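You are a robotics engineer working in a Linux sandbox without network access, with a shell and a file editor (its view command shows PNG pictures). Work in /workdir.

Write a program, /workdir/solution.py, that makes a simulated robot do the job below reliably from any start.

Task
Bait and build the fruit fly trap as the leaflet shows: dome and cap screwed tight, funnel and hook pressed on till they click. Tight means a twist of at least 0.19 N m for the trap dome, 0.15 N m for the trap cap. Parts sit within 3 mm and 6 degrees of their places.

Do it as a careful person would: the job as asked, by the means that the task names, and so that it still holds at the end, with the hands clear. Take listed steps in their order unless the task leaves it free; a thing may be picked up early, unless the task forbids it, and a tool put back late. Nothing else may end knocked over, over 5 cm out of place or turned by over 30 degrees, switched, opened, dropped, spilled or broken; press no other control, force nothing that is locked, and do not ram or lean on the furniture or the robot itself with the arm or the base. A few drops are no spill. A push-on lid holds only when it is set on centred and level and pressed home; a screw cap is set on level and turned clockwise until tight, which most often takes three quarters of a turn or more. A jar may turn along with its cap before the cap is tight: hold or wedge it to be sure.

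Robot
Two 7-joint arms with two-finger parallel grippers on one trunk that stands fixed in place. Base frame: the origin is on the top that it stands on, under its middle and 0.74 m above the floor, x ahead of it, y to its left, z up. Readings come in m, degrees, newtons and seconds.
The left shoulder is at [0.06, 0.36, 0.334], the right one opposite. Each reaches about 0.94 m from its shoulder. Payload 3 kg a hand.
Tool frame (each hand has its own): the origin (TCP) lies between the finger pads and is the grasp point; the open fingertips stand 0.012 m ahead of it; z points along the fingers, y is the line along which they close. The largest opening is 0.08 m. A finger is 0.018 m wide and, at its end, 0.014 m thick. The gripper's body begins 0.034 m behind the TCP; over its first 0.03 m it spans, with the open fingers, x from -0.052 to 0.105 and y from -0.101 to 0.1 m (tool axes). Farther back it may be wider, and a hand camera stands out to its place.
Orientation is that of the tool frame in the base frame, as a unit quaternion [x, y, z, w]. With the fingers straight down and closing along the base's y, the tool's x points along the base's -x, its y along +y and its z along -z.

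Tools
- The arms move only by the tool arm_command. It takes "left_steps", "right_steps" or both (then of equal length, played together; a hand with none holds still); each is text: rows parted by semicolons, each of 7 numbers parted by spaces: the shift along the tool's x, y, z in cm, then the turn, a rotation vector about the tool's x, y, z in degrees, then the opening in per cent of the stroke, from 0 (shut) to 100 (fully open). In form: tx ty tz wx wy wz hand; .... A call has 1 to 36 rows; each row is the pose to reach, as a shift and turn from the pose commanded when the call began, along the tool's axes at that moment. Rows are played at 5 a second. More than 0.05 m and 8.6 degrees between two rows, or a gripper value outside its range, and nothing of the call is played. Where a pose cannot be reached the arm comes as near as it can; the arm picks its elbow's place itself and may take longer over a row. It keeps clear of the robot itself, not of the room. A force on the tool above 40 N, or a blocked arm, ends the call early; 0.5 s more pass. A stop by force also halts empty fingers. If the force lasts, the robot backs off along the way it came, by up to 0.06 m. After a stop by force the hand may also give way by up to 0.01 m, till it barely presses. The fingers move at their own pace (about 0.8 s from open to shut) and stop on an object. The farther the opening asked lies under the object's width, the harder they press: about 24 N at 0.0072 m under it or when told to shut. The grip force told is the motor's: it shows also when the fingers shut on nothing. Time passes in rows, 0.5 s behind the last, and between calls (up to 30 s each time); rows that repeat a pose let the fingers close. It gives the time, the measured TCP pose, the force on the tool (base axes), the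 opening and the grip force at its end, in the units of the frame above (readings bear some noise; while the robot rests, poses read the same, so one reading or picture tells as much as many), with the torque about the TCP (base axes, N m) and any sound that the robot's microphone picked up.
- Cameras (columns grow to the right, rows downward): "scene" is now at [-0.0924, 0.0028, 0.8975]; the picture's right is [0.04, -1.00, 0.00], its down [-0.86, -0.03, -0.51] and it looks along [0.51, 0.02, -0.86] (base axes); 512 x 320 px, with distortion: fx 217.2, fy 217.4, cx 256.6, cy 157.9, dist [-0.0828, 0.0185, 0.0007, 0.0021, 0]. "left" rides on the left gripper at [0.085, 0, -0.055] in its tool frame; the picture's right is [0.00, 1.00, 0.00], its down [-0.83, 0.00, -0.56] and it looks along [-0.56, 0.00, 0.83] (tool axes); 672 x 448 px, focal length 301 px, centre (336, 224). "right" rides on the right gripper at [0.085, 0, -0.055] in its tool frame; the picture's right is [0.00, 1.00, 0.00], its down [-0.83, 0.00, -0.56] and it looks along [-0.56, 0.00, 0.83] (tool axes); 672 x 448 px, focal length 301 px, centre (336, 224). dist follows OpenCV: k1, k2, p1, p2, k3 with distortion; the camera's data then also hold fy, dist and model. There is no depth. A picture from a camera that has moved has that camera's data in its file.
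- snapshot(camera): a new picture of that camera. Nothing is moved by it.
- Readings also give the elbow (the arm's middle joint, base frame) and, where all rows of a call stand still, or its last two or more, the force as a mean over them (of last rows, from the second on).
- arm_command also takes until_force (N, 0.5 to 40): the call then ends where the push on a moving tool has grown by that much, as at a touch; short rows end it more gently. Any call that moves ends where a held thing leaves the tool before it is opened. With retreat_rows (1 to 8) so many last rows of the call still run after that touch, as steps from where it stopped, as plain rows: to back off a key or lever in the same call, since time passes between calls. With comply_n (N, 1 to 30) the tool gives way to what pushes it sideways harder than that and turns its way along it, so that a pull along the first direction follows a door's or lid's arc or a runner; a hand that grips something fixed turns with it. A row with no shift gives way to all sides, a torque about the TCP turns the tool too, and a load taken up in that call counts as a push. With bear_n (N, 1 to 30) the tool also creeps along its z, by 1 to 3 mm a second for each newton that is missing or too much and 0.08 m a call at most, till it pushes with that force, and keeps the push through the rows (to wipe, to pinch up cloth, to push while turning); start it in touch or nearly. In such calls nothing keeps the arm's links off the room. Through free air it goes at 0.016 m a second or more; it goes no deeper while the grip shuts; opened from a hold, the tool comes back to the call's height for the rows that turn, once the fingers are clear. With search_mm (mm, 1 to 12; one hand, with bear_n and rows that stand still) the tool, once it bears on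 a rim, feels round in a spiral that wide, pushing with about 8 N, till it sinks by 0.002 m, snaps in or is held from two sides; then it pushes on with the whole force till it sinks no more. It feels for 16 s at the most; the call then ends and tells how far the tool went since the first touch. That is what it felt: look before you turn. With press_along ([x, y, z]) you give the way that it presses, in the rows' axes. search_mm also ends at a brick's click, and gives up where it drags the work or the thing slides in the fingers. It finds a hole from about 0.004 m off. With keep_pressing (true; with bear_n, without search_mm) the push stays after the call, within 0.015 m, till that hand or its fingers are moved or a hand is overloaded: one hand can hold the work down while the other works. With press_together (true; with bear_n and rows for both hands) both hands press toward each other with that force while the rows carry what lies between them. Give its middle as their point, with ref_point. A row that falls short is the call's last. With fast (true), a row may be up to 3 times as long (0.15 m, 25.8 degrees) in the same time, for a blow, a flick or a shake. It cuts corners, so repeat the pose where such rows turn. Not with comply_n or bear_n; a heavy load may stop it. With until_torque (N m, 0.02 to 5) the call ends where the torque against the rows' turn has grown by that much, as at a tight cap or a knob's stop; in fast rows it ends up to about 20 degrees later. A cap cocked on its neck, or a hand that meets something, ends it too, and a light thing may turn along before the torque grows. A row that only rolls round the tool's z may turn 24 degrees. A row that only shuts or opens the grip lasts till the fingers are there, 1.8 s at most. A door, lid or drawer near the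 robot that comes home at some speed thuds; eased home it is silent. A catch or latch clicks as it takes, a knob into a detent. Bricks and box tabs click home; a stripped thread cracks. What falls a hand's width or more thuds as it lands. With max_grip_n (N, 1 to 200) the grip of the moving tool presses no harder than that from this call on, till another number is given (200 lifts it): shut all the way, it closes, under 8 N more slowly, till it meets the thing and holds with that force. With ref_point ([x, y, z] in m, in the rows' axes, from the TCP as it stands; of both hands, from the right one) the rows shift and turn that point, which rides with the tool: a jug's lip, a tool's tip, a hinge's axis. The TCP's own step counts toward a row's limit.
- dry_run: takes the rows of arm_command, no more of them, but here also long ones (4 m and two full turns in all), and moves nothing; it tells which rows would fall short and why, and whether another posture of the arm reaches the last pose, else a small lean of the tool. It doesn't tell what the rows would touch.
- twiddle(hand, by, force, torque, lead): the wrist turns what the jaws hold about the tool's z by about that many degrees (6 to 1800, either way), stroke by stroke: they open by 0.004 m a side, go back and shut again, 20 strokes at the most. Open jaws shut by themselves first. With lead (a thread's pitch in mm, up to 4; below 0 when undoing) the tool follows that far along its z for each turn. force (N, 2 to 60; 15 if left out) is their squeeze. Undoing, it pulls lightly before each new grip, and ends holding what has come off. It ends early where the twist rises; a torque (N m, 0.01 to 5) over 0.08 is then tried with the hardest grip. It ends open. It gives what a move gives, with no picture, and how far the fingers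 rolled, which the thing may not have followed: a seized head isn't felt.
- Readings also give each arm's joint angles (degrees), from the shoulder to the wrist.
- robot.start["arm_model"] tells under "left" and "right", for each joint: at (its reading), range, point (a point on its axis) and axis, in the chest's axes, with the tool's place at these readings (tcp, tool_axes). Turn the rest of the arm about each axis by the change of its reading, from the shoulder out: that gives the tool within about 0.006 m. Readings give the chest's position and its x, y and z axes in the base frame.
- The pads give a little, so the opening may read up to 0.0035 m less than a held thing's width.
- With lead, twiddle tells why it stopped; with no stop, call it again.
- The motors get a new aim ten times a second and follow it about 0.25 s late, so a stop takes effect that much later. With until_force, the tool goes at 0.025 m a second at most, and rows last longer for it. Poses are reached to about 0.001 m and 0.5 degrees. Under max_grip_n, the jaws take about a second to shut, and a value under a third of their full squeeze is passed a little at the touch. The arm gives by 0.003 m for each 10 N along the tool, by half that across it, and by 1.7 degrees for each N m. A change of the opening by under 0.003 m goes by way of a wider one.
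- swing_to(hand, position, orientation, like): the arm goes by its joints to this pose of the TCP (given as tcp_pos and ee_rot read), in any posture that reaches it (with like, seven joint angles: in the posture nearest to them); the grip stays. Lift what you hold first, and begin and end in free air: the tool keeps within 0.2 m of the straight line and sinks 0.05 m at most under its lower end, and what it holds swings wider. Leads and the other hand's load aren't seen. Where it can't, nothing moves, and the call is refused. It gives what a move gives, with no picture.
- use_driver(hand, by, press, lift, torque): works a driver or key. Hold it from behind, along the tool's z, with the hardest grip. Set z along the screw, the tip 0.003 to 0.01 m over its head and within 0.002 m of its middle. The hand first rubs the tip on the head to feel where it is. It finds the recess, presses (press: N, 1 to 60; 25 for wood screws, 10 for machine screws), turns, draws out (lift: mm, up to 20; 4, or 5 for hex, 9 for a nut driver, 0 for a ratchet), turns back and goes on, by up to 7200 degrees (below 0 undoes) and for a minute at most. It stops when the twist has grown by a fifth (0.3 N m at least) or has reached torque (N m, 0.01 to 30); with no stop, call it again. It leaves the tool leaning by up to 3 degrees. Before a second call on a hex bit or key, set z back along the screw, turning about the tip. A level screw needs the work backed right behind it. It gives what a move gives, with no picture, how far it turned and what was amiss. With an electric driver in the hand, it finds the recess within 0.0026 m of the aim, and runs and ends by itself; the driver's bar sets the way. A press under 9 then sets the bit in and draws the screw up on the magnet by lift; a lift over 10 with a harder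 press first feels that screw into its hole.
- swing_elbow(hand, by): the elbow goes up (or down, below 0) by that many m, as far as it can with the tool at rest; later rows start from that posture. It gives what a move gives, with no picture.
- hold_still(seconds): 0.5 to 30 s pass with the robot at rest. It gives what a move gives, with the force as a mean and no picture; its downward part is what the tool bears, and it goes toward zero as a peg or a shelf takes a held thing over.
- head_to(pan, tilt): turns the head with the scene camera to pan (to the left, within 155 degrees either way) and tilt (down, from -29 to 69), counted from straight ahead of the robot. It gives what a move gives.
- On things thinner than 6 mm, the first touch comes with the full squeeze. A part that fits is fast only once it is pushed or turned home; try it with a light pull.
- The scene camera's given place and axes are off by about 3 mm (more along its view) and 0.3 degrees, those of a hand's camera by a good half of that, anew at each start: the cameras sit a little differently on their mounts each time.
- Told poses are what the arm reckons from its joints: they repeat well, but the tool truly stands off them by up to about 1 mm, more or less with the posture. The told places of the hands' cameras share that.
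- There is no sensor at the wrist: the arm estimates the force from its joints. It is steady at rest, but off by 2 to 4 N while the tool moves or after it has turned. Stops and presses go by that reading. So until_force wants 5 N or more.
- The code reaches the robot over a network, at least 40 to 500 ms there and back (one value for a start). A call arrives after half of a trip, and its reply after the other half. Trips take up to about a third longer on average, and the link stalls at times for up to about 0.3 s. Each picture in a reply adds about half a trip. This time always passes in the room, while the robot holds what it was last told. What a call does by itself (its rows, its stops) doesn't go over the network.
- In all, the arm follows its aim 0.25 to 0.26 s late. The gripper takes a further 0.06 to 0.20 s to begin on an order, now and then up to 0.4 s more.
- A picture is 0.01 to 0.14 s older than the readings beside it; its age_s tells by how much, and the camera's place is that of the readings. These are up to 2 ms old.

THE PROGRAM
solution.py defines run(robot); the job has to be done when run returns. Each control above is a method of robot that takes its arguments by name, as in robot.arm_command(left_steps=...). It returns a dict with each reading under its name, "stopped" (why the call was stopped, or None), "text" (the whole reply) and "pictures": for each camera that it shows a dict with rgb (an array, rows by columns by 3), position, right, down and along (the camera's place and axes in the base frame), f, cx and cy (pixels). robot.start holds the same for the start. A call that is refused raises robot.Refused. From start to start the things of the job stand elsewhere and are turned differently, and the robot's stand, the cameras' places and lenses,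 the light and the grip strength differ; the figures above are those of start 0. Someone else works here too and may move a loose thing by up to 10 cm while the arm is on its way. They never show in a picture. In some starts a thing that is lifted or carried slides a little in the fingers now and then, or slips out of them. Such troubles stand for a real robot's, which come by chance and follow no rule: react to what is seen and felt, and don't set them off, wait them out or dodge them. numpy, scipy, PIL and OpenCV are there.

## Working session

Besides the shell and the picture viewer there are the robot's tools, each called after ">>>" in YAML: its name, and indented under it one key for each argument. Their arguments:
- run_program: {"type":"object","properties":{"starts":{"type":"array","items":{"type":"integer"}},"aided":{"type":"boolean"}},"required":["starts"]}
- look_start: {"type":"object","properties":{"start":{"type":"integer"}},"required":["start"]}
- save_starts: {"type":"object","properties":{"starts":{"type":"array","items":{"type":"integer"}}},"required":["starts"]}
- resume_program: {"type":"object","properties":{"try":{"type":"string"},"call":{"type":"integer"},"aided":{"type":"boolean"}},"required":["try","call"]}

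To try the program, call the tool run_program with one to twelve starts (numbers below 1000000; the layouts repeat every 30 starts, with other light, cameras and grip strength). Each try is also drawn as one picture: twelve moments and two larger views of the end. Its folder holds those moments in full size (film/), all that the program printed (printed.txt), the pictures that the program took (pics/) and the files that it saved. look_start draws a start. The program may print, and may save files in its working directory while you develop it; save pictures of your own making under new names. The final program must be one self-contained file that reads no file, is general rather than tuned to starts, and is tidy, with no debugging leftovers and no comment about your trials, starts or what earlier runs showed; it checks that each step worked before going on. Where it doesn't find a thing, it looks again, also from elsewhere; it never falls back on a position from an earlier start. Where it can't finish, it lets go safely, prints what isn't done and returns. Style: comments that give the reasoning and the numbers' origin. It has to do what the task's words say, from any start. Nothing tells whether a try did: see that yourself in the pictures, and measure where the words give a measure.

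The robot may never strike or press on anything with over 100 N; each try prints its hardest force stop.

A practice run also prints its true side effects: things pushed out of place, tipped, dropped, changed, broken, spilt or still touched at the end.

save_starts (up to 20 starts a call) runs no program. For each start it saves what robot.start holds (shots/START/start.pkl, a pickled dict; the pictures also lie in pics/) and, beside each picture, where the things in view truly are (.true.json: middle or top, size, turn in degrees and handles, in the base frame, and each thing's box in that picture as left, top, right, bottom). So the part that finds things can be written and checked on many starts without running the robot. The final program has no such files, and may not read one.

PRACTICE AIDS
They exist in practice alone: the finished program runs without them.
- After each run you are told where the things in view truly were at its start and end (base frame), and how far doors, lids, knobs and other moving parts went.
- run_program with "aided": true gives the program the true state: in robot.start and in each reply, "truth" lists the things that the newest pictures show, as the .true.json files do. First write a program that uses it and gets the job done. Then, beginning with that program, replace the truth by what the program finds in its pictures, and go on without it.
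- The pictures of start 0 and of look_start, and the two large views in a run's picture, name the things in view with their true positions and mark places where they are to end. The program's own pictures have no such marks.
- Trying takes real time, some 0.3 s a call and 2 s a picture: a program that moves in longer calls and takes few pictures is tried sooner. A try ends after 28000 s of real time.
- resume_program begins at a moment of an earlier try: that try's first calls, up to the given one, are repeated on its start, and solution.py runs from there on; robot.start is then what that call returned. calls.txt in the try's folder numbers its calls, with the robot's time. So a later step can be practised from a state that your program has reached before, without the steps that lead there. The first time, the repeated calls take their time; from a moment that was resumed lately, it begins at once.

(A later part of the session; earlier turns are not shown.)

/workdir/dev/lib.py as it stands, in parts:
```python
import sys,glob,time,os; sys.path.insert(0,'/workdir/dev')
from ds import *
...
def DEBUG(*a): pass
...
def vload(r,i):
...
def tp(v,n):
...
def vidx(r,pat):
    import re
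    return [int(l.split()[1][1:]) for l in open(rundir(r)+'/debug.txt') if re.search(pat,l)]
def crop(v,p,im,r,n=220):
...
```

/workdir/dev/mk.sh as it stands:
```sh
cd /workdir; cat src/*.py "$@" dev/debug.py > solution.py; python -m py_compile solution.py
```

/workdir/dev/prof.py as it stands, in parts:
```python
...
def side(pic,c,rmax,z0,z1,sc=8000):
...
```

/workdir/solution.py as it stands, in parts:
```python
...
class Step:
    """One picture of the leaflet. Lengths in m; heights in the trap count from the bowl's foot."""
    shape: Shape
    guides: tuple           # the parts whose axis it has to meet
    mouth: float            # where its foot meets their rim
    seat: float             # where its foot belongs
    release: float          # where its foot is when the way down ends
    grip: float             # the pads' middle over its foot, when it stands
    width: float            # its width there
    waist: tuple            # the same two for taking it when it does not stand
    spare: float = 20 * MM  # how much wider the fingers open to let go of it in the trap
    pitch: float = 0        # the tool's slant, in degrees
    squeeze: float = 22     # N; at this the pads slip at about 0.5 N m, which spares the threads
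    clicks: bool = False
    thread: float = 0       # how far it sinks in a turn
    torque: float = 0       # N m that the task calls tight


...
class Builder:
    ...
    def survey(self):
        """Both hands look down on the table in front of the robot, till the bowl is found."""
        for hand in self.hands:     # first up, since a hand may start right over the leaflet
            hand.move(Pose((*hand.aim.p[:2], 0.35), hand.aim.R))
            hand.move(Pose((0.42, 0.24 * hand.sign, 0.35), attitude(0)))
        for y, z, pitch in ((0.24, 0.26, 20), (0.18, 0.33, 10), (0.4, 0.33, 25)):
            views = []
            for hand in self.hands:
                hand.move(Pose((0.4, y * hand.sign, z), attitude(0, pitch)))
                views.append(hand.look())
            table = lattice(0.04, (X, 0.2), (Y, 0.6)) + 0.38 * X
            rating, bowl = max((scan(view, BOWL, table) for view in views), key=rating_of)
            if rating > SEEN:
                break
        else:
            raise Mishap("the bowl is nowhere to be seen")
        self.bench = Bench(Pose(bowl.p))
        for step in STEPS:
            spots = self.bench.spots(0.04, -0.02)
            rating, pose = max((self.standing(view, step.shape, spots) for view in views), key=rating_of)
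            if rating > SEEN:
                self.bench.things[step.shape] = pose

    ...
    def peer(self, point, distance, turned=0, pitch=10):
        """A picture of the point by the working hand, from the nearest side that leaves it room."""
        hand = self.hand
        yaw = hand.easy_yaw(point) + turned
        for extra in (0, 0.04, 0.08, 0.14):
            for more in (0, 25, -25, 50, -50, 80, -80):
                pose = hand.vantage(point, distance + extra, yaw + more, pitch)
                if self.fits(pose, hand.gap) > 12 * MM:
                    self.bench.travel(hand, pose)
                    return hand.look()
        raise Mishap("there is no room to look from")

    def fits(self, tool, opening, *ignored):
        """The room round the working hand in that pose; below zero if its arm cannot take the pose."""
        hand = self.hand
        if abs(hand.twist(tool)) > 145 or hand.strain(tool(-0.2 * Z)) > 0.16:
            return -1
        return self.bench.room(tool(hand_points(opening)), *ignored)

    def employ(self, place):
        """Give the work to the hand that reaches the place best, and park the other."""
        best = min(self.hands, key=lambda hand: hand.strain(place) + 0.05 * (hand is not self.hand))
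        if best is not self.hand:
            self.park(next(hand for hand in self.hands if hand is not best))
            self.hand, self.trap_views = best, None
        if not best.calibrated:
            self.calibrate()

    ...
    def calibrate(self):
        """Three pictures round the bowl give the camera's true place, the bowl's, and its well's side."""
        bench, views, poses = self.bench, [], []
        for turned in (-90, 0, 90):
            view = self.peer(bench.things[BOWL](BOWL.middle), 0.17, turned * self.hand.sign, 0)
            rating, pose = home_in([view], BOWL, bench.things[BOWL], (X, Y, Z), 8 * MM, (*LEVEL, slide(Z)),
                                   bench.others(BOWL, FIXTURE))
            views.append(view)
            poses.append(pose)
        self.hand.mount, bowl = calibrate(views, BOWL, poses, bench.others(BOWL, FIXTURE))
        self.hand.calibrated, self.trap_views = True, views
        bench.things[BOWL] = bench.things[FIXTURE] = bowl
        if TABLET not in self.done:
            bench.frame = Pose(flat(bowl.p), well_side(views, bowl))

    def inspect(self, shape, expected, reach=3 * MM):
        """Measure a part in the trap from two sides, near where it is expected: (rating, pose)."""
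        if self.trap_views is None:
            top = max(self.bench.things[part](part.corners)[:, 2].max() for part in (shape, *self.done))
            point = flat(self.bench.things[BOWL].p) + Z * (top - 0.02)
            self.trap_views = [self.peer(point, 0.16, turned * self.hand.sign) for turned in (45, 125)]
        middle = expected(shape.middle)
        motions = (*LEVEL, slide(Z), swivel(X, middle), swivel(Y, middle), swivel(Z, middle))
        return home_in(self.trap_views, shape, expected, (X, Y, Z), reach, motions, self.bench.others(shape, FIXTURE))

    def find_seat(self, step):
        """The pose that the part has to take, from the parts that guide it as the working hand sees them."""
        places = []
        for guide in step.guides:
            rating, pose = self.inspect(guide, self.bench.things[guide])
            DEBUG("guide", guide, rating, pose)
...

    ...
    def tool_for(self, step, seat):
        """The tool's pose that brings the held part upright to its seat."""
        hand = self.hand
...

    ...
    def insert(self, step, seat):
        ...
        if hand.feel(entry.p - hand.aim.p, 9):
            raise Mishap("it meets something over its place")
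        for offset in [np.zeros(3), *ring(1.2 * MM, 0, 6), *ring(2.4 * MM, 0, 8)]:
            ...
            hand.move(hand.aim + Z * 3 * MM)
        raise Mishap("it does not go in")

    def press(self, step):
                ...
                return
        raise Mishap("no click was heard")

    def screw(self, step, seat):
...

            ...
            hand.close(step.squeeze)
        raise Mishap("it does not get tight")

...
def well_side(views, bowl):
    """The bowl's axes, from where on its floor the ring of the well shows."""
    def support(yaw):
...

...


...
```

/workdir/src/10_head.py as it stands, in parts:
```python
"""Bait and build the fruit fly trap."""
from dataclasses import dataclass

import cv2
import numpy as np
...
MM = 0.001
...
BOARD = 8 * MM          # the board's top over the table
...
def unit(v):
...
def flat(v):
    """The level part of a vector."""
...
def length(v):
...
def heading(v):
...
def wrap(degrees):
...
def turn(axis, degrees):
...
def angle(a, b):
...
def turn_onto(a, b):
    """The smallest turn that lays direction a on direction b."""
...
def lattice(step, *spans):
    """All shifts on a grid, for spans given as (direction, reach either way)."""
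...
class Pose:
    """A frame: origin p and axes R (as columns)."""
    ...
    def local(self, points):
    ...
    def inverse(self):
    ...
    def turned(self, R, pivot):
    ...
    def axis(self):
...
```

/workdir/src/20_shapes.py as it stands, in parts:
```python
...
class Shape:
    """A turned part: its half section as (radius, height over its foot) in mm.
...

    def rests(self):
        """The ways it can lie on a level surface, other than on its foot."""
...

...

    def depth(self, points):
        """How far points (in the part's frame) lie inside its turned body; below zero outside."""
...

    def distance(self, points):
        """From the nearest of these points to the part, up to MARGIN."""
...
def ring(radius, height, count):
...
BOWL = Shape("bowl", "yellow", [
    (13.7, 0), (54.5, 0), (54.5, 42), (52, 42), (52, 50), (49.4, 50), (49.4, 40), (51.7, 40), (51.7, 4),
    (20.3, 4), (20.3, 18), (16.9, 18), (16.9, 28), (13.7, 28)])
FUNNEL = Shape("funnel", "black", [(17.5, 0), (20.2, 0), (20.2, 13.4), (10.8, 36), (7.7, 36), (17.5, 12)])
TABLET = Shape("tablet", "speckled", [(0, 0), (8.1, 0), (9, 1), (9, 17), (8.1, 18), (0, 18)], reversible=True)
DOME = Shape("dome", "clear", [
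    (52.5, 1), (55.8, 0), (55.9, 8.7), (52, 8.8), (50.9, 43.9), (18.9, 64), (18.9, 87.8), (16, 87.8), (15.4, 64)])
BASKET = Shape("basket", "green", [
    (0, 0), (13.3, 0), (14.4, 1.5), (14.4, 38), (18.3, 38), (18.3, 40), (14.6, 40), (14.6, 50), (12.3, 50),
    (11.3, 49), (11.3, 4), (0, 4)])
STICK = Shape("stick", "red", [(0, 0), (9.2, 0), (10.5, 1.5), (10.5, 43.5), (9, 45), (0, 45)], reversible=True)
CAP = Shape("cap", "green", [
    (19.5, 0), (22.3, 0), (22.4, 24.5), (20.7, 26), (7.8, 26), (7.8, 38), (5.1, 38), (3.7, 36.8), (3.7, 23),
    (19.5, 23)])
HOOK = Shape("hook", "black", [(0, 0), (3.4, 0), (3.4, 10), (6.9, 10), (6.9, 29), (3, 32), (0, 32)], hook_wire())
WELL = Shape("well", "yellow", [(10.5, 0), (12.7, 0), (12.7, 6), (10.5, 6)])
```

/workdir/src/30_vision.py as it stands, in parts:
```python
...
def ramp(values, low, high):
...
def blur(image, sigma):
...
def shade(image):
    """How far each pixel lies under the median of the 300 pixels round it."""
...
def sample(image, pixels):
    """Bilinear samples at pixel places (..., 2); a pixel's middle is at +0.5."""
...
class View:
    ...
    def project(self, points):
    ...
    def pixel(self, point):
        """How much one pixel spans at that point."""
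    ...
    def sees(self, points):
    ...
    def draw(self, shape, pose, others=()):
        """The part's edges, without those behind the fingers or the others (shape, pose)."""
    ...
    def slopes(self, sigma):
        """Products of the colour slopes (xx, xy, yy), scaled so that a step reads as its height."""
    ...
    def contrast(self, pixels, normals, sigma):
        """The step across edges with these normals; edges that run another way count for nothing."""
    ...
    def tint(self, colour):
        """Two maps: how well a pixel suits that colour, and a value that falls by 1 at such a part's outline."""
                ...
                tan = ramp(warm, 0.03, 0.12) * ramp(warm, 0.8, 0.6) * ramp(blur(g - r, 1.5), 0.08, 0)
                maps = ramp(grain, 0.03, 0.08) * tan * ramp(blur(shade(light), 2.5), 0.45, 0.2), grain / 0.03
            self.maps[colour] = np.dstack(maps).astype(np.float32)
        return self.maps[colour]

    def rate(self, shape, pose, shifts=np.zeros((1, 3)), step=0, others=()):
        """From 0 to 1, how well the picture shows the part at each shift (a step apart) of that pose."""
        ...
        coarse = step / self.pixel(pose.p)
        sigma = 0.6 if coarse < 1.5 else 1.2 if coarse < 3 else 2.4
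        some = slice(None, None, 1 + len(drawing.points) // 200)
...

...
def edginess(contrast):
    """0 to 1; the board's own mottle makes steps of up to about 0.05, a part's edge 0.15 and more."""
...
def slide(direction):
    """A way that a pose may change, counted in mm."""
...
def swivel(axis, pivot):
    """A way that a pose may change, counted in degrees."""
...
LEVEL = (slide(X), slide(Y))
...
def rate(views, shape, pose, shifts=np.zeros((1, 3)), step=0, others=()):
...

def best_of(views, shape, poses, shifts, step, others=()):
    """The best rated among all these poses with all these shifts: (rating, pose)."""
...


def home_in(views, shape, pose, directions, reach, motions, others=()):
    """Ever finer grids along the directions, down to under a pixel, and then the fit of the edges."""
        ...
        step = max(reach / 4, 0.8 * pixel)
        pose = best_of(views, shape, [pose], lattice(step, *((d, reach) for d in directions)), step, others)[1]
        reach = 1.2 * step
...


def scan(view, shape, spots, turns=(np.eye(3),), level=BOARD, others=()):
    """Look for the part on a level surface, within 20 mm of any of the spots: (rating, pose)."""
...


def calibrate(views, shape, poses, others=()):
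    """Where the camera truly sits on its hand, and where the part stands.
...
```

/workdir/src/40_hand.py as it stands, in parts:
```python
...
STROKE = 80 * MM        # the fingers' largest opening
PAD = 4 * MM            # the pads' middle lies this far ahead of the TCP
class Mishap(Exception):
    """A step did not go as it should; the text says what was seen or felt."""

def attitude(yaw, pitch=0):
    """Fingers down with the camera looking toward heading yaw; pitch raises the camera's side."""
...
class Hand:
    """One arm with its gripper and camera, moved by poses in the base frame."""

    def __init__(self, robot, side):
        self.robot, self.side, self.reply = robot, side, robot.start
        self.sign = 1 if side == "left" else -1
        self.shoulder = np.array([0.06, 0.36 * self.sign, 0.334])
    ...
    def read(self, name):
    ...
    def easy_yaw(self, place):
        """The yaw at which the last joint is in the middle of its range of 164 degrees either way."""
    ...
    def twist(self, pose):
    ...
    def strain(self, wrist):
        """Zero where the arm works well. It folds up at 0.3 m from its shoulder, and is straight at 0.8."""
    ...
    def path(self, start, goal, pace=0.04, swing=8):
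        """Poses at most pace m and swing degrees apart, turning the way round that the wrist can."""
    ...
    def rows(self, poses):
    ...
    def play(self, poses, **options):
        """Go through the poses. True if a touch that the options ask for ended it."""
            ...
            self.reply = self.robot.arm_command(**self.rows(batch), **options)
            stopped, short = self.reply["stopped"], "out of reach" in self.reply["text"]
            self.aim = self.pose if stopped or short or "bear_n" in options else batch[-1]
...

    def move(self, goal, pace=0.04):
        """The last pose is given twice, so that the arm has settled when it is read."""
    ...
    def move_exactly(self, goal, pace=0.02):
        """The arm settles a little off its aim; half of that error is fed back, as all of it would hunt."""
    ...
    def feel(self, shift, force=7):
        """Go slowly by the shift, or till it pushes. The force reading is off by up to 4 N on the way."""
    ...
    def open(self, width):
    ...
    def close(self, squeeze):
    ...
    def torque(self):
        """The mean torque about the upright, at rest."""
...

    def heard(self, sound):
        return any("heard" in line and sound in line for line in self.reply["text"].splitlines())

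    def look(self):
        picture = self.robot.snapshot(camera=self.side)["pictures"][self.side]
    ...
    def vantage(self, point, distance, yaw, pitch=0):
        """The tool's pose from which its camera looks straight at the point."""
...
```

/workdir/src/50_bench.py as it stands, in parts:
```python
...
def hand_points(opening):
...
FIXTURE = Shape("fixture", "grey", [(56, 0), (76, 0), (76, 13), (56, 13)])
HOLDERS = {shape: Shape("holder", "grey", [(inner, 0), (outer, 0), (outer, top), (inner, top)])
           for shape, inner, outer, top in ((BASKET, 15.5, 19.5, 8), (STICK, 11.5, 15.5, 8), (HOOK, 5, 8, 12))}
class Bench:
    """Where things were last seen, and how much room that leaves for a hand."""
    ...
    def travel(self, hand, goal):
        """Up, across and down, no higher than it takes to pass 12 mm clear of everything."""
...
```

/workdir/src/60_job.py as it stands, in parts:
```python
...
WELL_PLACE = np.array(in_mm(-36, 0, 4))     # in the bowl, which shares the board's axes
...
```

View /tmp/a.png

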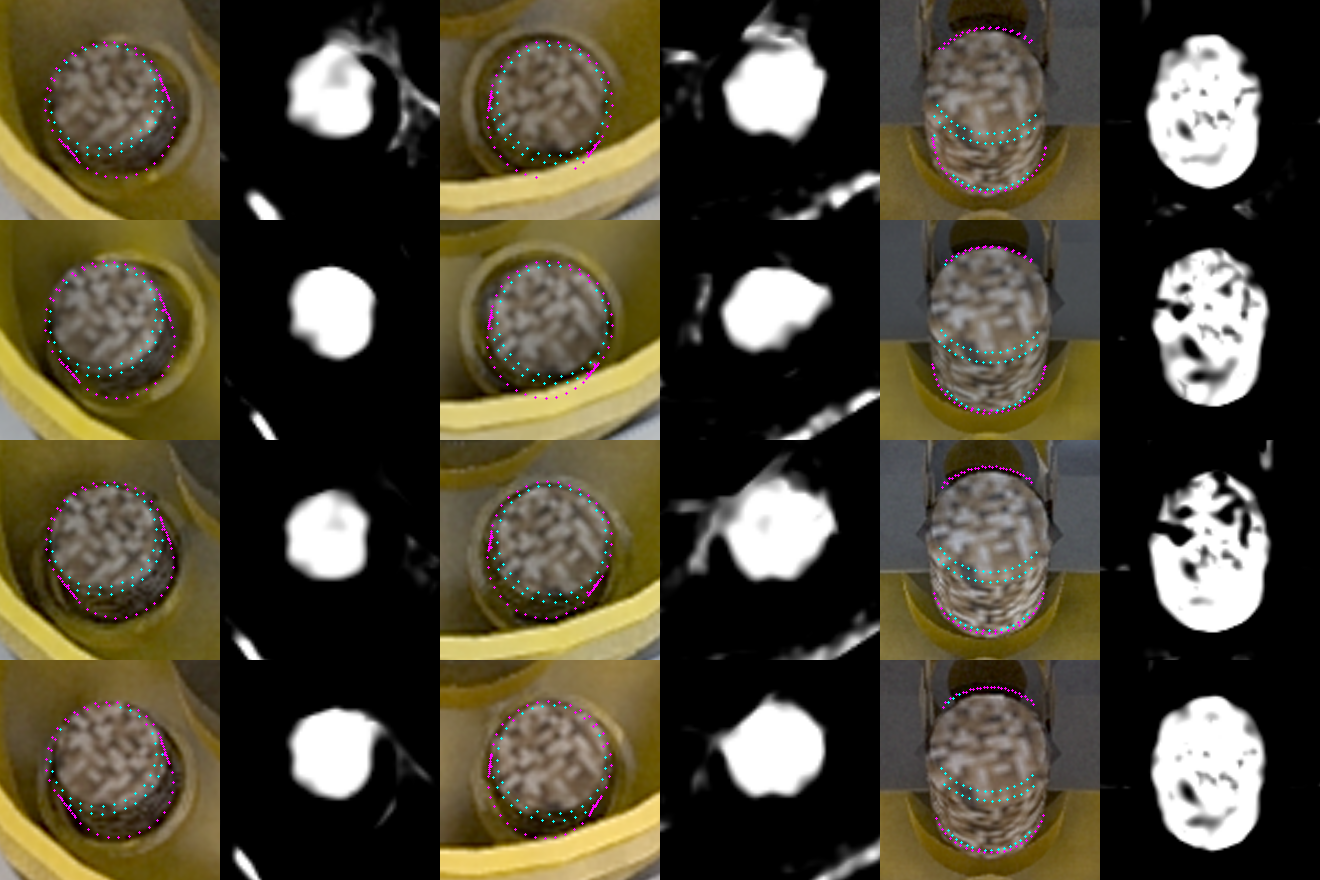

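```bash
cd /workdir && python - <<'E'
s=open('src/30_vision.py').read()
a="""                maps = ramp(grain, 0.03, 0.08) * tan * ramp(blur(shade(light), 2.5), 0.45, 0.2), grain / 0.03
"""
b="""                suits = ramp(grain, 0.03, 0.08) * tan * ramp(blur(shade(light), 2.5), 0.45, 0.2)
                maps = cv2.morphologyEx(suits, cv2.MORPH_CLOSE, np.ones((11, 11))), grain / 0.03
"""
assert a in s
open('src/30_vision.py','w').write(s.replace(a,b))
E
cd dev; cat > t2.py <<'E'
from lib import *
for rad in (7.8,8.3):
  FACE=Shape('tablet','speckled',[(0,17.5),(rad,17.5),(rad,18),(0,18)])
  for s in (10,11,12,13,14,15):
    r='018_start%d'%s; i=vidx(r,'verify tablet')[0]; V=[vload(r,i-1),vload(r,i)]; T=tp(V[1],'tablet'); B=tp(V[1],'bowl')
    O=[(BOWL,B),(FUNNEL,tp(V[1],'funnel'))]
    q,P=home_in(V,FACE,B@Pose(R=turn(Z,-90))@Pose(WELL_PLACE),(X,Y,Z),6*MM,(*LEVEL,slide(Z)),O)
    print(rad,s,round(q,2),(P.p-T.p)/MM)
for s in (10,11,12,13,14,15):
    r='018_start%d'%s; h=vload(r,vidx(r,'held tablet')[0]); T=tp(h,'tablet'); x,y,z=h.tool.R.T; out=[]
    for d in range(-24,25,6):
        q,P=home_in([h],TABLET,T.turned(turn(y,d),T(TABLET.middle)),(x,y,z),3*MM,(slide(x),slide(y),slide(z))); out.append(q)
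        if d==0: e=(P.p-T.p)/MM
    q,P=home_in([h],TABLET,T,(y,Z),8*MM,(slide(y),slide(Z)))
    print(s,np.array(out),e,round(q,2),(P.p-T.p)/MM)
E
python t2.py
```

```text
7.8 10 0.58 [ 1.16 -0.49 -0.8 ]
7.8 11 0.57 [-0.64  0.58 -1.48]
7.8 12 0.56 [0.5  0.24 3.11]
7.8 13 0.63 [-0.29  0.53  0.04]
7.8 14 0.54 [-0.5   0.97 -0.67]
7.8 15 0.64 [0.06 0.73 0.36]
8.3 10 0.6 [ 0.72 -0.33 -1.35]
8.3 11 0.61 [-0.25  0.18 -1.03]
8.3 12 0.56 [ 0.66 -0.96  1.34]
8.3 13 0.57 [-0.01  0.53 -2.58]
8.3 14 0.54 [ 0.01  0.68 -0.62]
8.3 15 0.59 [ 0.45 -0.36  0.58]
10 [0.65 0.7  0.71 0.7  0.67 0.65 0.67 0.66 0.65] [-0.64  0.69  0.02] 0.7 [ 0.01  0.66 -0.9 ]
11 [0.72 0.53 0.42 0.44 0.45 0.42 0.45 0.46 0.5 ] [-0.46 -0.05  0.25] 0.52 [-0.   -0.03 -0.4 ]
12 [0.74 0.67 0.52 0.56 0.57 0.54 0.57 0.54 0.55] [ 0.64  0.08 -1.04] 0.49 [ 0.02  1.22 -0.66]
13 [0.73 0.71 0.75 0.78 0.76 0.75 0.72 0.72 0.74] [-0.52  0.13 -0.53] 0.74 [ 0.    0.11 -1.31]
14 [0.64 0.55 0.67 0.68 0.59 0.64 0.67 0.63 0.6 ] [-0.88  0.02  0.16] 0.67 [ 0.    0.01 -1.19]
15 [0.77 0.65 0.61 0.6  0.53 0.56 0.61 0.68 0.67] [-0.91  0.2  -0.36] 0.67 [ 0.    0.17 -1.66]
```

```bash
cd /workdir && python - <<'E'
def edit(f,*pairs):
    s=open(f).read()
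    for a,b in pairs:
        if isinstance(a,tuple):
            i=s.index(a[0]); j=s.index(a[1],i) if a[1] else len(s); s=s[:i]+b+s[j:]
        else:
            assert s.count(a)==1,(f,a,s.count(a)); s=s.replace(a,b)
    open(f,'w').write(s)
import inspect
open('dev/ed.py','w').write('''def edit(f,*pairs):
    f='/workdir/src/'+f; s=open(f).read()
    for a,b in pairs:
        if isinstance(a,tuple):
            i=s.index(a[0]); j=s.index(a[1],i) if a[1] else len(s); s=s[:i]+b+s[j:]
        else:
            assert s.count(a)==1,(f,a,s.count(a)); s=s.replace(a,b)
    open(f,'w').write(s)
''')
edit('src/10_head.py',("from dataclasses import dataclass\n","from dataclasses import dataclass\nfrom itertools import product\n"))
edit('src/20_shapes.py',
(("    def rests(self):","    def depth("),'''    def rests(self, standing):
        """The ways it can stand, or else lie, on a level surface, 20 degrees apart."""
        if len(self.wire):      # it lies on its body and on either side of its bow
            leans = [np.eye(3)] if standing else [turn(Y, 95) @ turn(Z, roll) for roll in (-90, 90)]
            return [turn(Z, yaw) @ lean for lean in leans for yaw in range(0, 360, 20)]
        if standing:
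            return [np.eye(3)]
        hull = self.section[ConvexHull(self.section).vertices]
        tilts = [90 - np.degrees(np.arctan2(r1 - r0, z1 - z0))
                 for (r0, z0), (r1, z1) in zip(hull, np.roll(hull, -1, 0)) if z1 - z0 > 11 * MM]
        yaws = range(0, 180 if self.reversible else 360, 20)
        return [turn(Z, yaw) @ turn(Y, tilt) for tilt in tilts for yaw in yaws] + [turn(Y, 180)]

    def resting(self, R, spot, level=BOARD):
        """Its pose when turned by R with its middle over the spot, touching the surface."""
        pose = Pose(flat(spot - R @ self.middle), R)
        if len(self.wire) and pose.tilt < 1:    # the hook stands only in its holder, 2 mm clear of the board
            level += 2 * MM
        return pose + Z * (level - pose(self.corners)[:, 2].min())

'''),
("WELL = Shape(",'''FACE = Shape("tablet", "speckled", [(0, 17.5), (8.1, 17.5), (8.1, 18), (0, 18)])    # all that is lit in the well
WELL = Shape('''))
edit('src/30_vision.py',
("sigma = 0.6 if coarse < 1.5 else 1.2 if coarse < 3 else 2.4","sigma = 0.6 if coarse < 1.5 else 1.2 if coarse < 3 else 2.4 if coarse < 6 else 4.8"),
(("def best_of(","def home_in("),'''def ranked(views, shape, poses, directions, reach, step, others=()):
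    """Each pose at its best shift on a grid along the directions: (rating, pose), the best first."""
    shifts, matches = lattice(step, *((d, reach) for d in directions)), []
    for pose in poses:
        ratings = rate(views, shape, pose, shifts, step, others)
        matches.append((ratings.max(), pose + shifts[ratings.argmax()] * (ratings.max() > 0)))
    return sorted(matches, key=rating_of, reverse=True)


def nudge(views, shape, pose, directions, axes, others=()):
    """Turn a roughly placed part about the axes, by ever smaller angles, while that suits the pictures."""
    for degrees in (10, 7, 4, 2):
        step = max(0.3 * degrees * MM, views[0].pixel(pose.p))
        poses = [pose.turned(turn(vector, 1), pose(shape.middle))
                 for vector in lattice(degrees, *((axis, degrees) for axis in axes))]
        pose = ranked(views, shape, poses, directions, 2 * step, step, others)[0][1]
    return pose


'''),
("pose = best_of(views, shape, [pose], lattice(step, *((d, reach) for d in directions)), step, others)[1]","pose = ranked(views, shape, [pose], directions, reach, step, others)[0][1]"),
(("def scan(","def calibrate("),'''def fit_resting(views, shape, pose, others=()):
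    """The fine fit of a part that rests on a level surface: (rating, pose)."""
    if pose.tilt > 1 or len(shape.wire):
        pose = nudge(views, shape, pose, (X, Y), (Z,), others)
    return home_in(views, shape, pose, (X, Y), 3 * MM, (*LEVEL, swivel(Z, pose(shape.middle))), others)


def fit_free(views, shape, pose, reach, others=()):
    """The fine fit of a part that may lean any way; it takes pictures from two sides: (rating, pose)."""
    motions = [slide(d) for d in (X, Y, Z)] + [swivel(d, pose(shape.middle)) for d in (X, Y, Z)]
    return home_in(views, shape, pose, (X, Y, Z), reach, motions, others)


def scan(view, shape, spots, standing=True, others=()):
    """Look for the part on the board, within 20 mm of any of the spots: (rating, pose)."""
    sharp = view.slopes(1.2)[..., ::2].sum(2) > 0.1 ** 2
    suits = cv2.dilate(view.tint(shape.colour)[..., 0] * sharp * view.free, np.ones((5, 5)))
    rests, found = shape.rests(standing), []
    for spot in spots:
        middle = shape.resting(rests[0], spot)(shape.middle)
        near = view.project(middle + lattice(4 * MM, (X, 20 * MM), (Y, 20 * MM)))
        if (sample(suits, near) > 0.6).sum() < 4:
            continue
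        poses = [shape.resting(R, spot) for R in rests]
        rating, pose = ranked([view], shape, poses, (X, Y), 20 * MM, max(2 * MM, 2.2 * view.pixel(middle)))[0]
        # Two things cannot be in one place: such a match is a look-alike.
        if all(length(pose(shape.middle) - place(other.middle)) > other.radius
               for other, place in others if other.colour == shape.colour):
            found.append((rating, pose))
    found = [fit_resting([view], shape, pose, others) for _, pose in sorted(found, key=rating_of)[-4:]]
    return max(found, key=rating_of, default=(0, None))


def locate(views, shape, middle, level, others):
    """The pose of a part whose middle is known to about 12 mm, however it is turned: (rating, pose)."""
    rests = [shape.resting(R, middle, level) for standing in (True, False) for R in shape.rests(standing)]
    rough = ranked(views, shape, rests, (X, Y), 15 * MM, 2.5 * MM, others)
    rating, pose = max((fit_resting(views, shape, pose, others) for _, pose in rough[:4]), key=rating_of)
    # It may also lean on something. The long hook cannot lean by much; the others are tried every way.
    leaning = [pose]
    if not len(shape.wire):
        turns = [turn(Z, yaw) @ turn(Y, tilt) for tilt in range(0, 91 if shape.reversible else 181, 22)
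                 for yaw in np.arange(0, 360, 22 / max(np.sin(np.radians(tilt)), 0.05))]
        poses = [Pose(middle - R @ shape.middle, R) for R in turns]
        leaning += [pose for _, pose in ranked(views, shape, poses, (X, Y, Z), 12 * MM, 4 * MM, others)[:3]]
    leaning = [nudge(views, shape, pose, (X, Y, Z), pose.R.T[:3 if len(shape.wire) else 2], others)
               for pose in leaning]
    best = max((fit_free(views, shape, pose, MM, others) for pose in leaning), key=rating_of)
    # More freedom always fits a little better, and a good deal better on the tablet's speckles.
    return best if best[0] > rating + (0.25 if shape is TABLET else 0.08) else (rating, pose)


def colour_spot(views, shape, places):
    """The place that has most of the part's colour round it in all the views."""
    ball = lattice(shape.radius / 2, *((d, shape.radius / 2) for d in (X, Y, Z)))
    votes = [sample(view.tint(shape.colour), view.project(places[:, None] + ball))[..., 0] for view in views]
    votes = (np.mean(votes, 0) ** 2).mean(1)
    return np.median(places[votes >= 0.95 * votes.max()], 0)


'''))
edit('src/40_hand.py',
("def __init__(self, robot, side):\n        self.robot, self.side, self.reply = robot, side, robot.start\n","def __init__(self, robot, side, sounds):\n        self.robot, self.side, self.reply = robot, side, robot.start\n        self.sounds = sounds        # the clicks (\"snap\") and their undoing (\"pop\") heard so far\n"),
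("""            stopped, short = self""","""            for line in self.reply["text"].splitlines():
                self.sounds += re.findall("snap|pop", line) if line.startswith("heard") else []
            stopped, short = self"""),
("    def move(self, goal",'''    def reaches(self, goal):
        """Whether the arm gets there from above, by a dry run."""
        over = Pose((*goal.p[:2], max(self.aim.p[2], goal.p[2] + 0.06)), goal.R)
        text = self.robot.dry_run(**self.rows(self.path(self.aim, over, 0.1, 20) + [goal]))["text"]
        DEBUG("dry", goal, text[:300])
        return "short" not in text

    def move(self, goal'''),
(("    def heard(","    def look("),""))
edit('src/10_head.py',("from dataclasses","import re\nfrom dataclasses"))
E
cat > src/60_job.py <<'E'


# ----------------------------------------------------------------- the job

@dataclass(frozen=True)
class Step:
    """One picture of the leaflet. Lengths in m; heights in the trap count from the bowl's foot."""
    shape: Shape
    guides: tuple           # the parts whose axis it has to meet
    mouth: float            # where its foot meets their rim
    seat: float             # where its foot belongs
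    release: float          # where its foot is when the way down ends
    grip: float             # the pads' middle over its foot, when it stands
    width: float            # its width there
    waist: tuple            # the same two for taking it from the side
    spare: float = 20 * MM  # how much wider the fingers open in the trap
    pitch: float = 0        # the tool's slant, in degrees
    squeeze: float = 22     # N; at this the pads slip at about 0.5 N m, which spares the threads
    clicks: bool = False
    thread: float = 0       # how far it sinks in a turn
    torque: float = 0       # N m that the task calls tight


def in_mm(*values):
    return tuple(v * MM for v in values)


STEPS = (
    # Opened any wider, the fingers would touch the bowl's rim.
    Step(FUNNEL, (BOWL,), *in_mm(28, 18, 18, 11, 40.4), in_mm(8, 40.4), spare=6 * MM, clicks=True),
    # The well is so near the wall that the fingers have to slant in and may barely open.
    Step(TABLET, (BOWL,), *in_mm(10, 4, 7.5, 18.5, 18), in_mm(11, 18), spare=2.6 * MM, pitch=20, squeeze=14),
    Step(DOME, (BOWL,), *in_mm(50, 42, 45, 76, 37.8), in_mm(79, 37.8), thread=4 * MM, torque=0.19),
    Step(BASKET, (DOME,), *in_mm(130, 92, 93, 49, 29.2), in_mm(25, 28.8)),
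    # It is let go when the fingertips are 2 mm over the basket, and slides down the rest.
    Step(STICK, (BASKET,), *in_mm(142, 96, 111, 41, 21), in_mm(32, 21)),
    Step(CAP, (DOME, BASKET), *in_mm(132, 120, 124.4, 16, 44.6), in_mm(14, 44.6), thread=3.5 * MM, torque=0.15),
    # By the top of its bow, which then lies in the grooves of the pads.
    Step(HOOK, (CAP,), *in_mm(158, 148, 148, 76, 5), in_mm(22, 13.8), clicks=True),
)
WELL_PLACE = np.array(in_mm(-36, 0, 4))     # in the bowl, which shares the board's axes
SEEN = 0.48     # parts rate 0.55 and more where they are, and look-alikes about 0.3


class Looker:
    """Keeps track of where things are, with the camera of the hand that is at work."""

    def __init__(self, robot):
        self.sounds = []
        self.hands = [Hand(robot, side, self.sounds) for side in ("left", "right")]
        self.hand = None        # the one at work; the other is parked
        self.bench = None
        self.trap_views = None  # the working hand's last pictures of the trap, while nothing has touched it
        self.built = [BOWL]     # the parts that make up the trap so far

    def fits(self, tool, opening, *ignored):
        """The room round the working hand in that pose; below zero if its arm cannot take the pose."""
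        hand = self.hand
        if abs(hand.twist(tool)) > 145 or hand.strain(tool(-0.2 * Z)) > 0.16:
            return -1
        return self.bench.room(tool(hand_points(opening)), *ignored)

    def employ(self, place):
        """Give the work to the hand that reaches the place best, and park the other."""
        best = min(self.hands, key=lambda hand: hand.strain(place) + 0.05 * (hand is not self.hand))
        if best is not self.hand:
            self.park(next(hand for hand in self.hands if hand is not best))
            self.hand, self.trap_views = best, None
        if not best.calibrated:
            self.calibrate()

    def park(self, hand):
        self.bench.travel(hand, Pose((0.38, 0.68 * hand.sign, 0.34), attitude(0)))

    def peer(self, point, distance, turned=0, pitch=10):
        """A picture of the point by the working hand, from the nearest side that leaves it room."""
        hand = self.hand
        yaw = hand.easy_yaw(point) + turned * hand.sign
        for lean, extra, more in product((0, -25, 25), (0, 0.04, 0.08, 0.14), (0, 25, -25, 50, -50, 80, -80)):
            pose = hand.vantage(point, distance + extra, yaw + more, pitch + lean)
            if self.fits(pose, hand.gap) > 12 * MM:
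                self.bench.travel(hand, pose)
                return hand.look()
        raise Mishap("there is no room to look from")

    def survey(self):
        """Both hands look down on the table in front of the robot, till the bowl is found."""
        for hand in self.hands:     # first up, since a hand may start right over the leaflet
            hand.move(Pose((*hand.aim.p[:2], 0.35), hand.aim.R))
            hand.move(Pose((0.42, 0.24 * hand.sign, 0.35), attitude(0)))
        for y, z, pitch in ((0.24, 0.26, 20), (0.18, 0.33, 10), (0.4, 0.33, 25)):
            views = []
            for hand in self.hands:
                hand.move(Pose((0.4, y * hand.sign, z), attitude(0, pitch)))
                views.append(hand.look())
            table = lattice(0.04, (X, 0.2), (Y, 0.6)) + 0.38 * X
            rating, bowl = max((scan(view, BOWL, table) for view in views), key=rating_of)
            if rating > SEEN:
                break
        else:
            raise Mishap("the bowl is nowhere to be seen")
        bench = self.bench = Bench(Pose(bowl.p))
        for shape in (step.shape for step in STEPS):
            rating, pose = max((scan(view, shape, bench.spots(0.04, -0.02)) for view in views), key=rating_of)
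            DEBUG("survey", shape, rating, pose)
            if rating > SEEN:
                bench.things[shape] = pose
                if shape in HOLDERS:
                    bench.things[HOLDERS[shape]] = Pose(flat(pose.p) + Z * BOARD)

    def calibrate(self):
        """Three pictures round the bowl give the camera's true place, the bowl's, and its well's side."""
        bench = self.bench
        bowl, others = bench.things[BOWL], bench.others(BOWL, FIXTURE)
        views = [self.peer(bowl(BOWL.middle), 0.17, turned, 0) for turned in (-90, 0, 90)]
        poses = [home_in([view], BOWL, bowl, (X, Y, Z), 8 * MM, (*LEVEL, slide(Z)), others)[1] for view in views]
        self.hand.mount, bowl = calibrate(views, BOWL, poses, others)
        self.hand.calibrated, self.trap_views = True, None if DOME in self.built else views
        bench.things[BOWL] = bench.things[FIXTURE] = bowl
        if self.built == [BOWL]:
            bench.frame = Pose(flat(bowl.p), well_side(views, bowl))

    def inspect(self, shape, expected, reach=3 * MM):
        """Measure a part in the trap from two sides, near where it is expected: (rating, pose)."""
        bench = self.bench
        if self.trap_views is None:
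            top = max([expected.p[2] + shape.height] + [bench.things[part].p[2] + part.height for part in self.built])
            point = flat(bench.things[BOWL].p) + Z * (top - 0.02)
            self.trap_views = [self.peer(point, 0.16, turned) for turned in (45, 125)]
        others = bench.others(shape, FIXTURE)
        if shape is TABLET:
            return home_in(self.trap_views, FACE, expected, (X, Y, Z), reach, (*LEVEL, slide(Z)), others)
        return fit_free(self.trap_views, shape, expected, reach, others)

    def find_seat(self, step):
        """The pose that the part has to take, from the parts that guide it as the working hand sees them.

        Each arm is off by up to 1 mm in its own way, and the bowl has that much play in its fixture.
        """
        places = []
        for guide in step.guides:
            rating, pose = self.inspect(guide, self.bench.things[guide])
            DEBUG("guide", guide, rating, pose)
            if rating > 0.2 and pose.tilt < 6:
                places.append(pose(Z * (BOARD + step.mouth - pose.p[2])))
        if not places:
            raise Mishap(f"the {step.guides[0].name} is not seen in its place")
        return self.seat(step, np.mean(places, 0))

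    def seat(self, step, axis):
        """The part's pose in the finished trap, whose axis goes through that point."""
        seat = Pose(flat(axis) + Z * (BOARD + step.seat), self.bench.frame.R)
        if step.shape is HOOK:      # its bow in line with the bowl's lugs, as the leaflet draws it
            return seat @ Pose(R=turn(Z, 90))
        return seat @ Pose(flat(WELL_PLACE)) if step.shape is TABLET else seat

    def seated(self, step, seat):
        """The part's pose if it is seen upright in its seat, all the way down or not; else None."""
        self.bench.things[step.shape] = seat
        rating, pose = self.inspect(step.shape, seat, 6 * MM)
        DEBUG("seated", step.shape, rating, pose, (pose.p - seat.p) / MM, pose.tilt)
        # The loose parts have up to 2.5 mm of play in their seats, and the measure adds to that.
        if rating > 0.3 and length(flat(pose(step.shape.middle) - seat.p)) < 4.5 * MM and pose.tilt < 7:
            return pose
        return None

    def follow(self, view, *skipped):
        """Someone may have moved any loose part: keep up with those that stood in this picture."""
        bench = self.bench
        for shape, pose in bench.others(*self.built, FIXTURE, *HOLDERS.values(), *skipped):
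            others = bench.others(shape, FIXTURE)
            if view.sees(pose(shape.corners)).all() and scan(view, shape, [pose.p], True, others)[0] < 0.25:
                rating, now = scan(view, shape, pose.p + lattice(0.04, (X, 0.12), (Y, 0.12)), True, others)
                DEBUG("follow", shape, rating, now)
                if rating > SEEN:
                    bench.things[shape] = now

    def guesses(self, shape, last):
        """Places where the part may be: first round its last place, then all over the table."""
        bench = self.bench
        trap = flat(bench.things[BOWL].p)
        stations = sorted(bench.frame(lattice(0.2, (Y, 0.4))), key=lambda point: length(point - last))
        for point in [last, *stations]:
            self.employ(point)
            spots = [spot for spot in bench.spots(0.04, 0.08) if length(spot - point) < 0.24]
            for turned in (90, 0, -90):
                view = self.peer(point, 0.33, turned, 20)
                for standing in (True, False):
                    rating, pose = scan(view, shape, spots, standing, bench.others(shape, FIXTURE))
                    DEBUG("scan", shape, rating, pose, standing)
                    if rating > 0.8 * SEEN:
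                        yield pose(shape.middle)
                        spots = [spot for spot in spots if length(flat(spot - pose(shape.middle))) > 0.03]
                if turned == 90 and length(point - trap) < 0.12:
                    if DOME in self.built or shape is DOME:     # it can only have stayed on top
                        top = bench.things[self.built[-1]].p[2] + self.built[-1].height
                        yield trap + Z * (max(top, BOARD + BOWL.height) - 8 * MM) + shape.middle
                    else:
                        views = [self.peer(trap + 0.04 * Z, 0.2, side, 20) for side in (90, 0, -90)]
                        inside = trap + 0.04 * Z + lattice(3 * MM, (X, 0.045), (Y, 0.045), (Z, 0.021))
                        yield colour_spot(views, shape, inside)

    def measure(self, shape, middle):
        """Look at a place from three sides; True if the part is there, whose pose is then noted."""
        bench = self.bench
        bench.things[shape] = Pose(middle - shape.middle)   # so that the hand keeps clear of it
        self.employ(middle)
        views = [self.peer(middle, 0.13 + 1.5 * shape.radius, turned) for turned in (90, 0, -90)]
        rating, pose = locate(views, shape, middle, bench.level(middle), bench.others(shape, FIXTURE))
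        DEBUG("measure", shape, rating, pose, heading(pose.R[:, 0]))
        if shape.reversible and pose.tilt > 90:
            pose = pose.turned(turn(pose.R[:, 0], 180), pose(shape.middle))
        bench.things[shape] = pose
        return rating > 0.9 * SEEN

    def find(self, step):
        """Look for a part that is not, or may not be, where it was."""
        shape, bench = step.shape, self.bench
        last = bench.things.get(shape, bench.things[BOWL])(shape.middle)
        seat = self.seat(step, bench.things[BOWL].p)
        if length(flat(last - seat.p)) < 0.03:
            self.employ(seat.p)
            if pose := self.seated(step, seat):
                bench.things[shape] = pose
                return
        elif last[2] < BOARD + shape.height and self.measure(shape, last):
            return
        if not any(self.measure(shape, middle) for middle in self.guesses(shape, flat(last))):
            raise Lost(f"the {shape.name} is nowhere to be seen")


def well_side(views, bowl):
    """The bowl's axes, from where on its floor the ring of the well shows."""
    def support(yaw):
        pose = bowl @ Pose(R=turn(Z, yaw)) @ Pose(WELL_PLACE)
        drawn = [(view, view.draw(WELL, pose, [(BOWL, bowl)])) for view in views]
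        return np.concatenate([edginess(view.contrast(view.project(d.points), d.normals, 1.2))
                               for view, d in drawn if len(d.points)] + [np.zeros(10)]).mean()

    yaw = max(range(0, 360, 3), key=support)
    yaw = max(yaw + np.arange(-2, 2.1, 0.4), key=support)
    DEBUG("well", yaw, support(yaw))
    return turn(Z, yaw)


@dataclass
class Grasp:
    tool: Pose
    width: float        # the part's, between the pads
    cost: float         # how much room (m) it is worth to do without this grasp
    opening: float = 0


class Handler(Looker):
    """Takes parts, carries them and lowers them."""

    def upright_grasps(self, step, pose, seat):
        """The grasps with which a standing part can go straight into its seat."""
        if pose.tilt > 7:
            return
        for yaw in heading(pose.R[:, 0]) + np.array([0, 180]) if step.shape is HOOK else range(0, 360, 15):
            R = attitude(yaw, step.pitch)
            # Held aslant, a part would swivel into the groove down the pads' middle, so it goes beside that.
            tool = Pose(pose(Z * step.grip) - R @ (Z * PAD + X * 6.5 * MM * bool(step.pitch)), R)
            if step.shape is not HOOK or abs(self.hand.twist(seat @ pose.inverse() @ tool)) < 145:
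                yield Grasp(tool, step.width, abs(wrap(yaw)) * 0.04 * MM)

    def any_grasps(self, step, pose):
        """The grasps across the part's axis; the more upright they can set it down, the cheaper."""
        shape, level = step.shape, self.bench.level(pose.p)
        ends = [pose] + [pose.turned(turn(pose.R[:, 0], 180), pose(shape.middle))] * shape.reversible
        across = unit(np.cross(Z, pose.axis)) if 7 < pose.tilt < 173 else pose.R[:, 1]
        holds = [(step.waist, roll) for roll in range(0, 360, 20)]
        if shape is HOOK and pose.tilt < 30:
            across, holds = pose.R[:, 1], [((step.grip, step.width), roll) for roll in (0, 180)]
        for end, ((height, width), roll), pitch in product(ends, holds, range(-45, 61, 15)):
            y = turn(pose.axis, roll) @ across
            if abs(y[2]) > 0.4:
                continue
            z = unit(y * y[2] - Z)
            R = turn(y, pitch) @ np.transpose([np.cross(y, z), y, z])
            # The axis passes 4 mm beside the pads' middle, where their two grooves cross.
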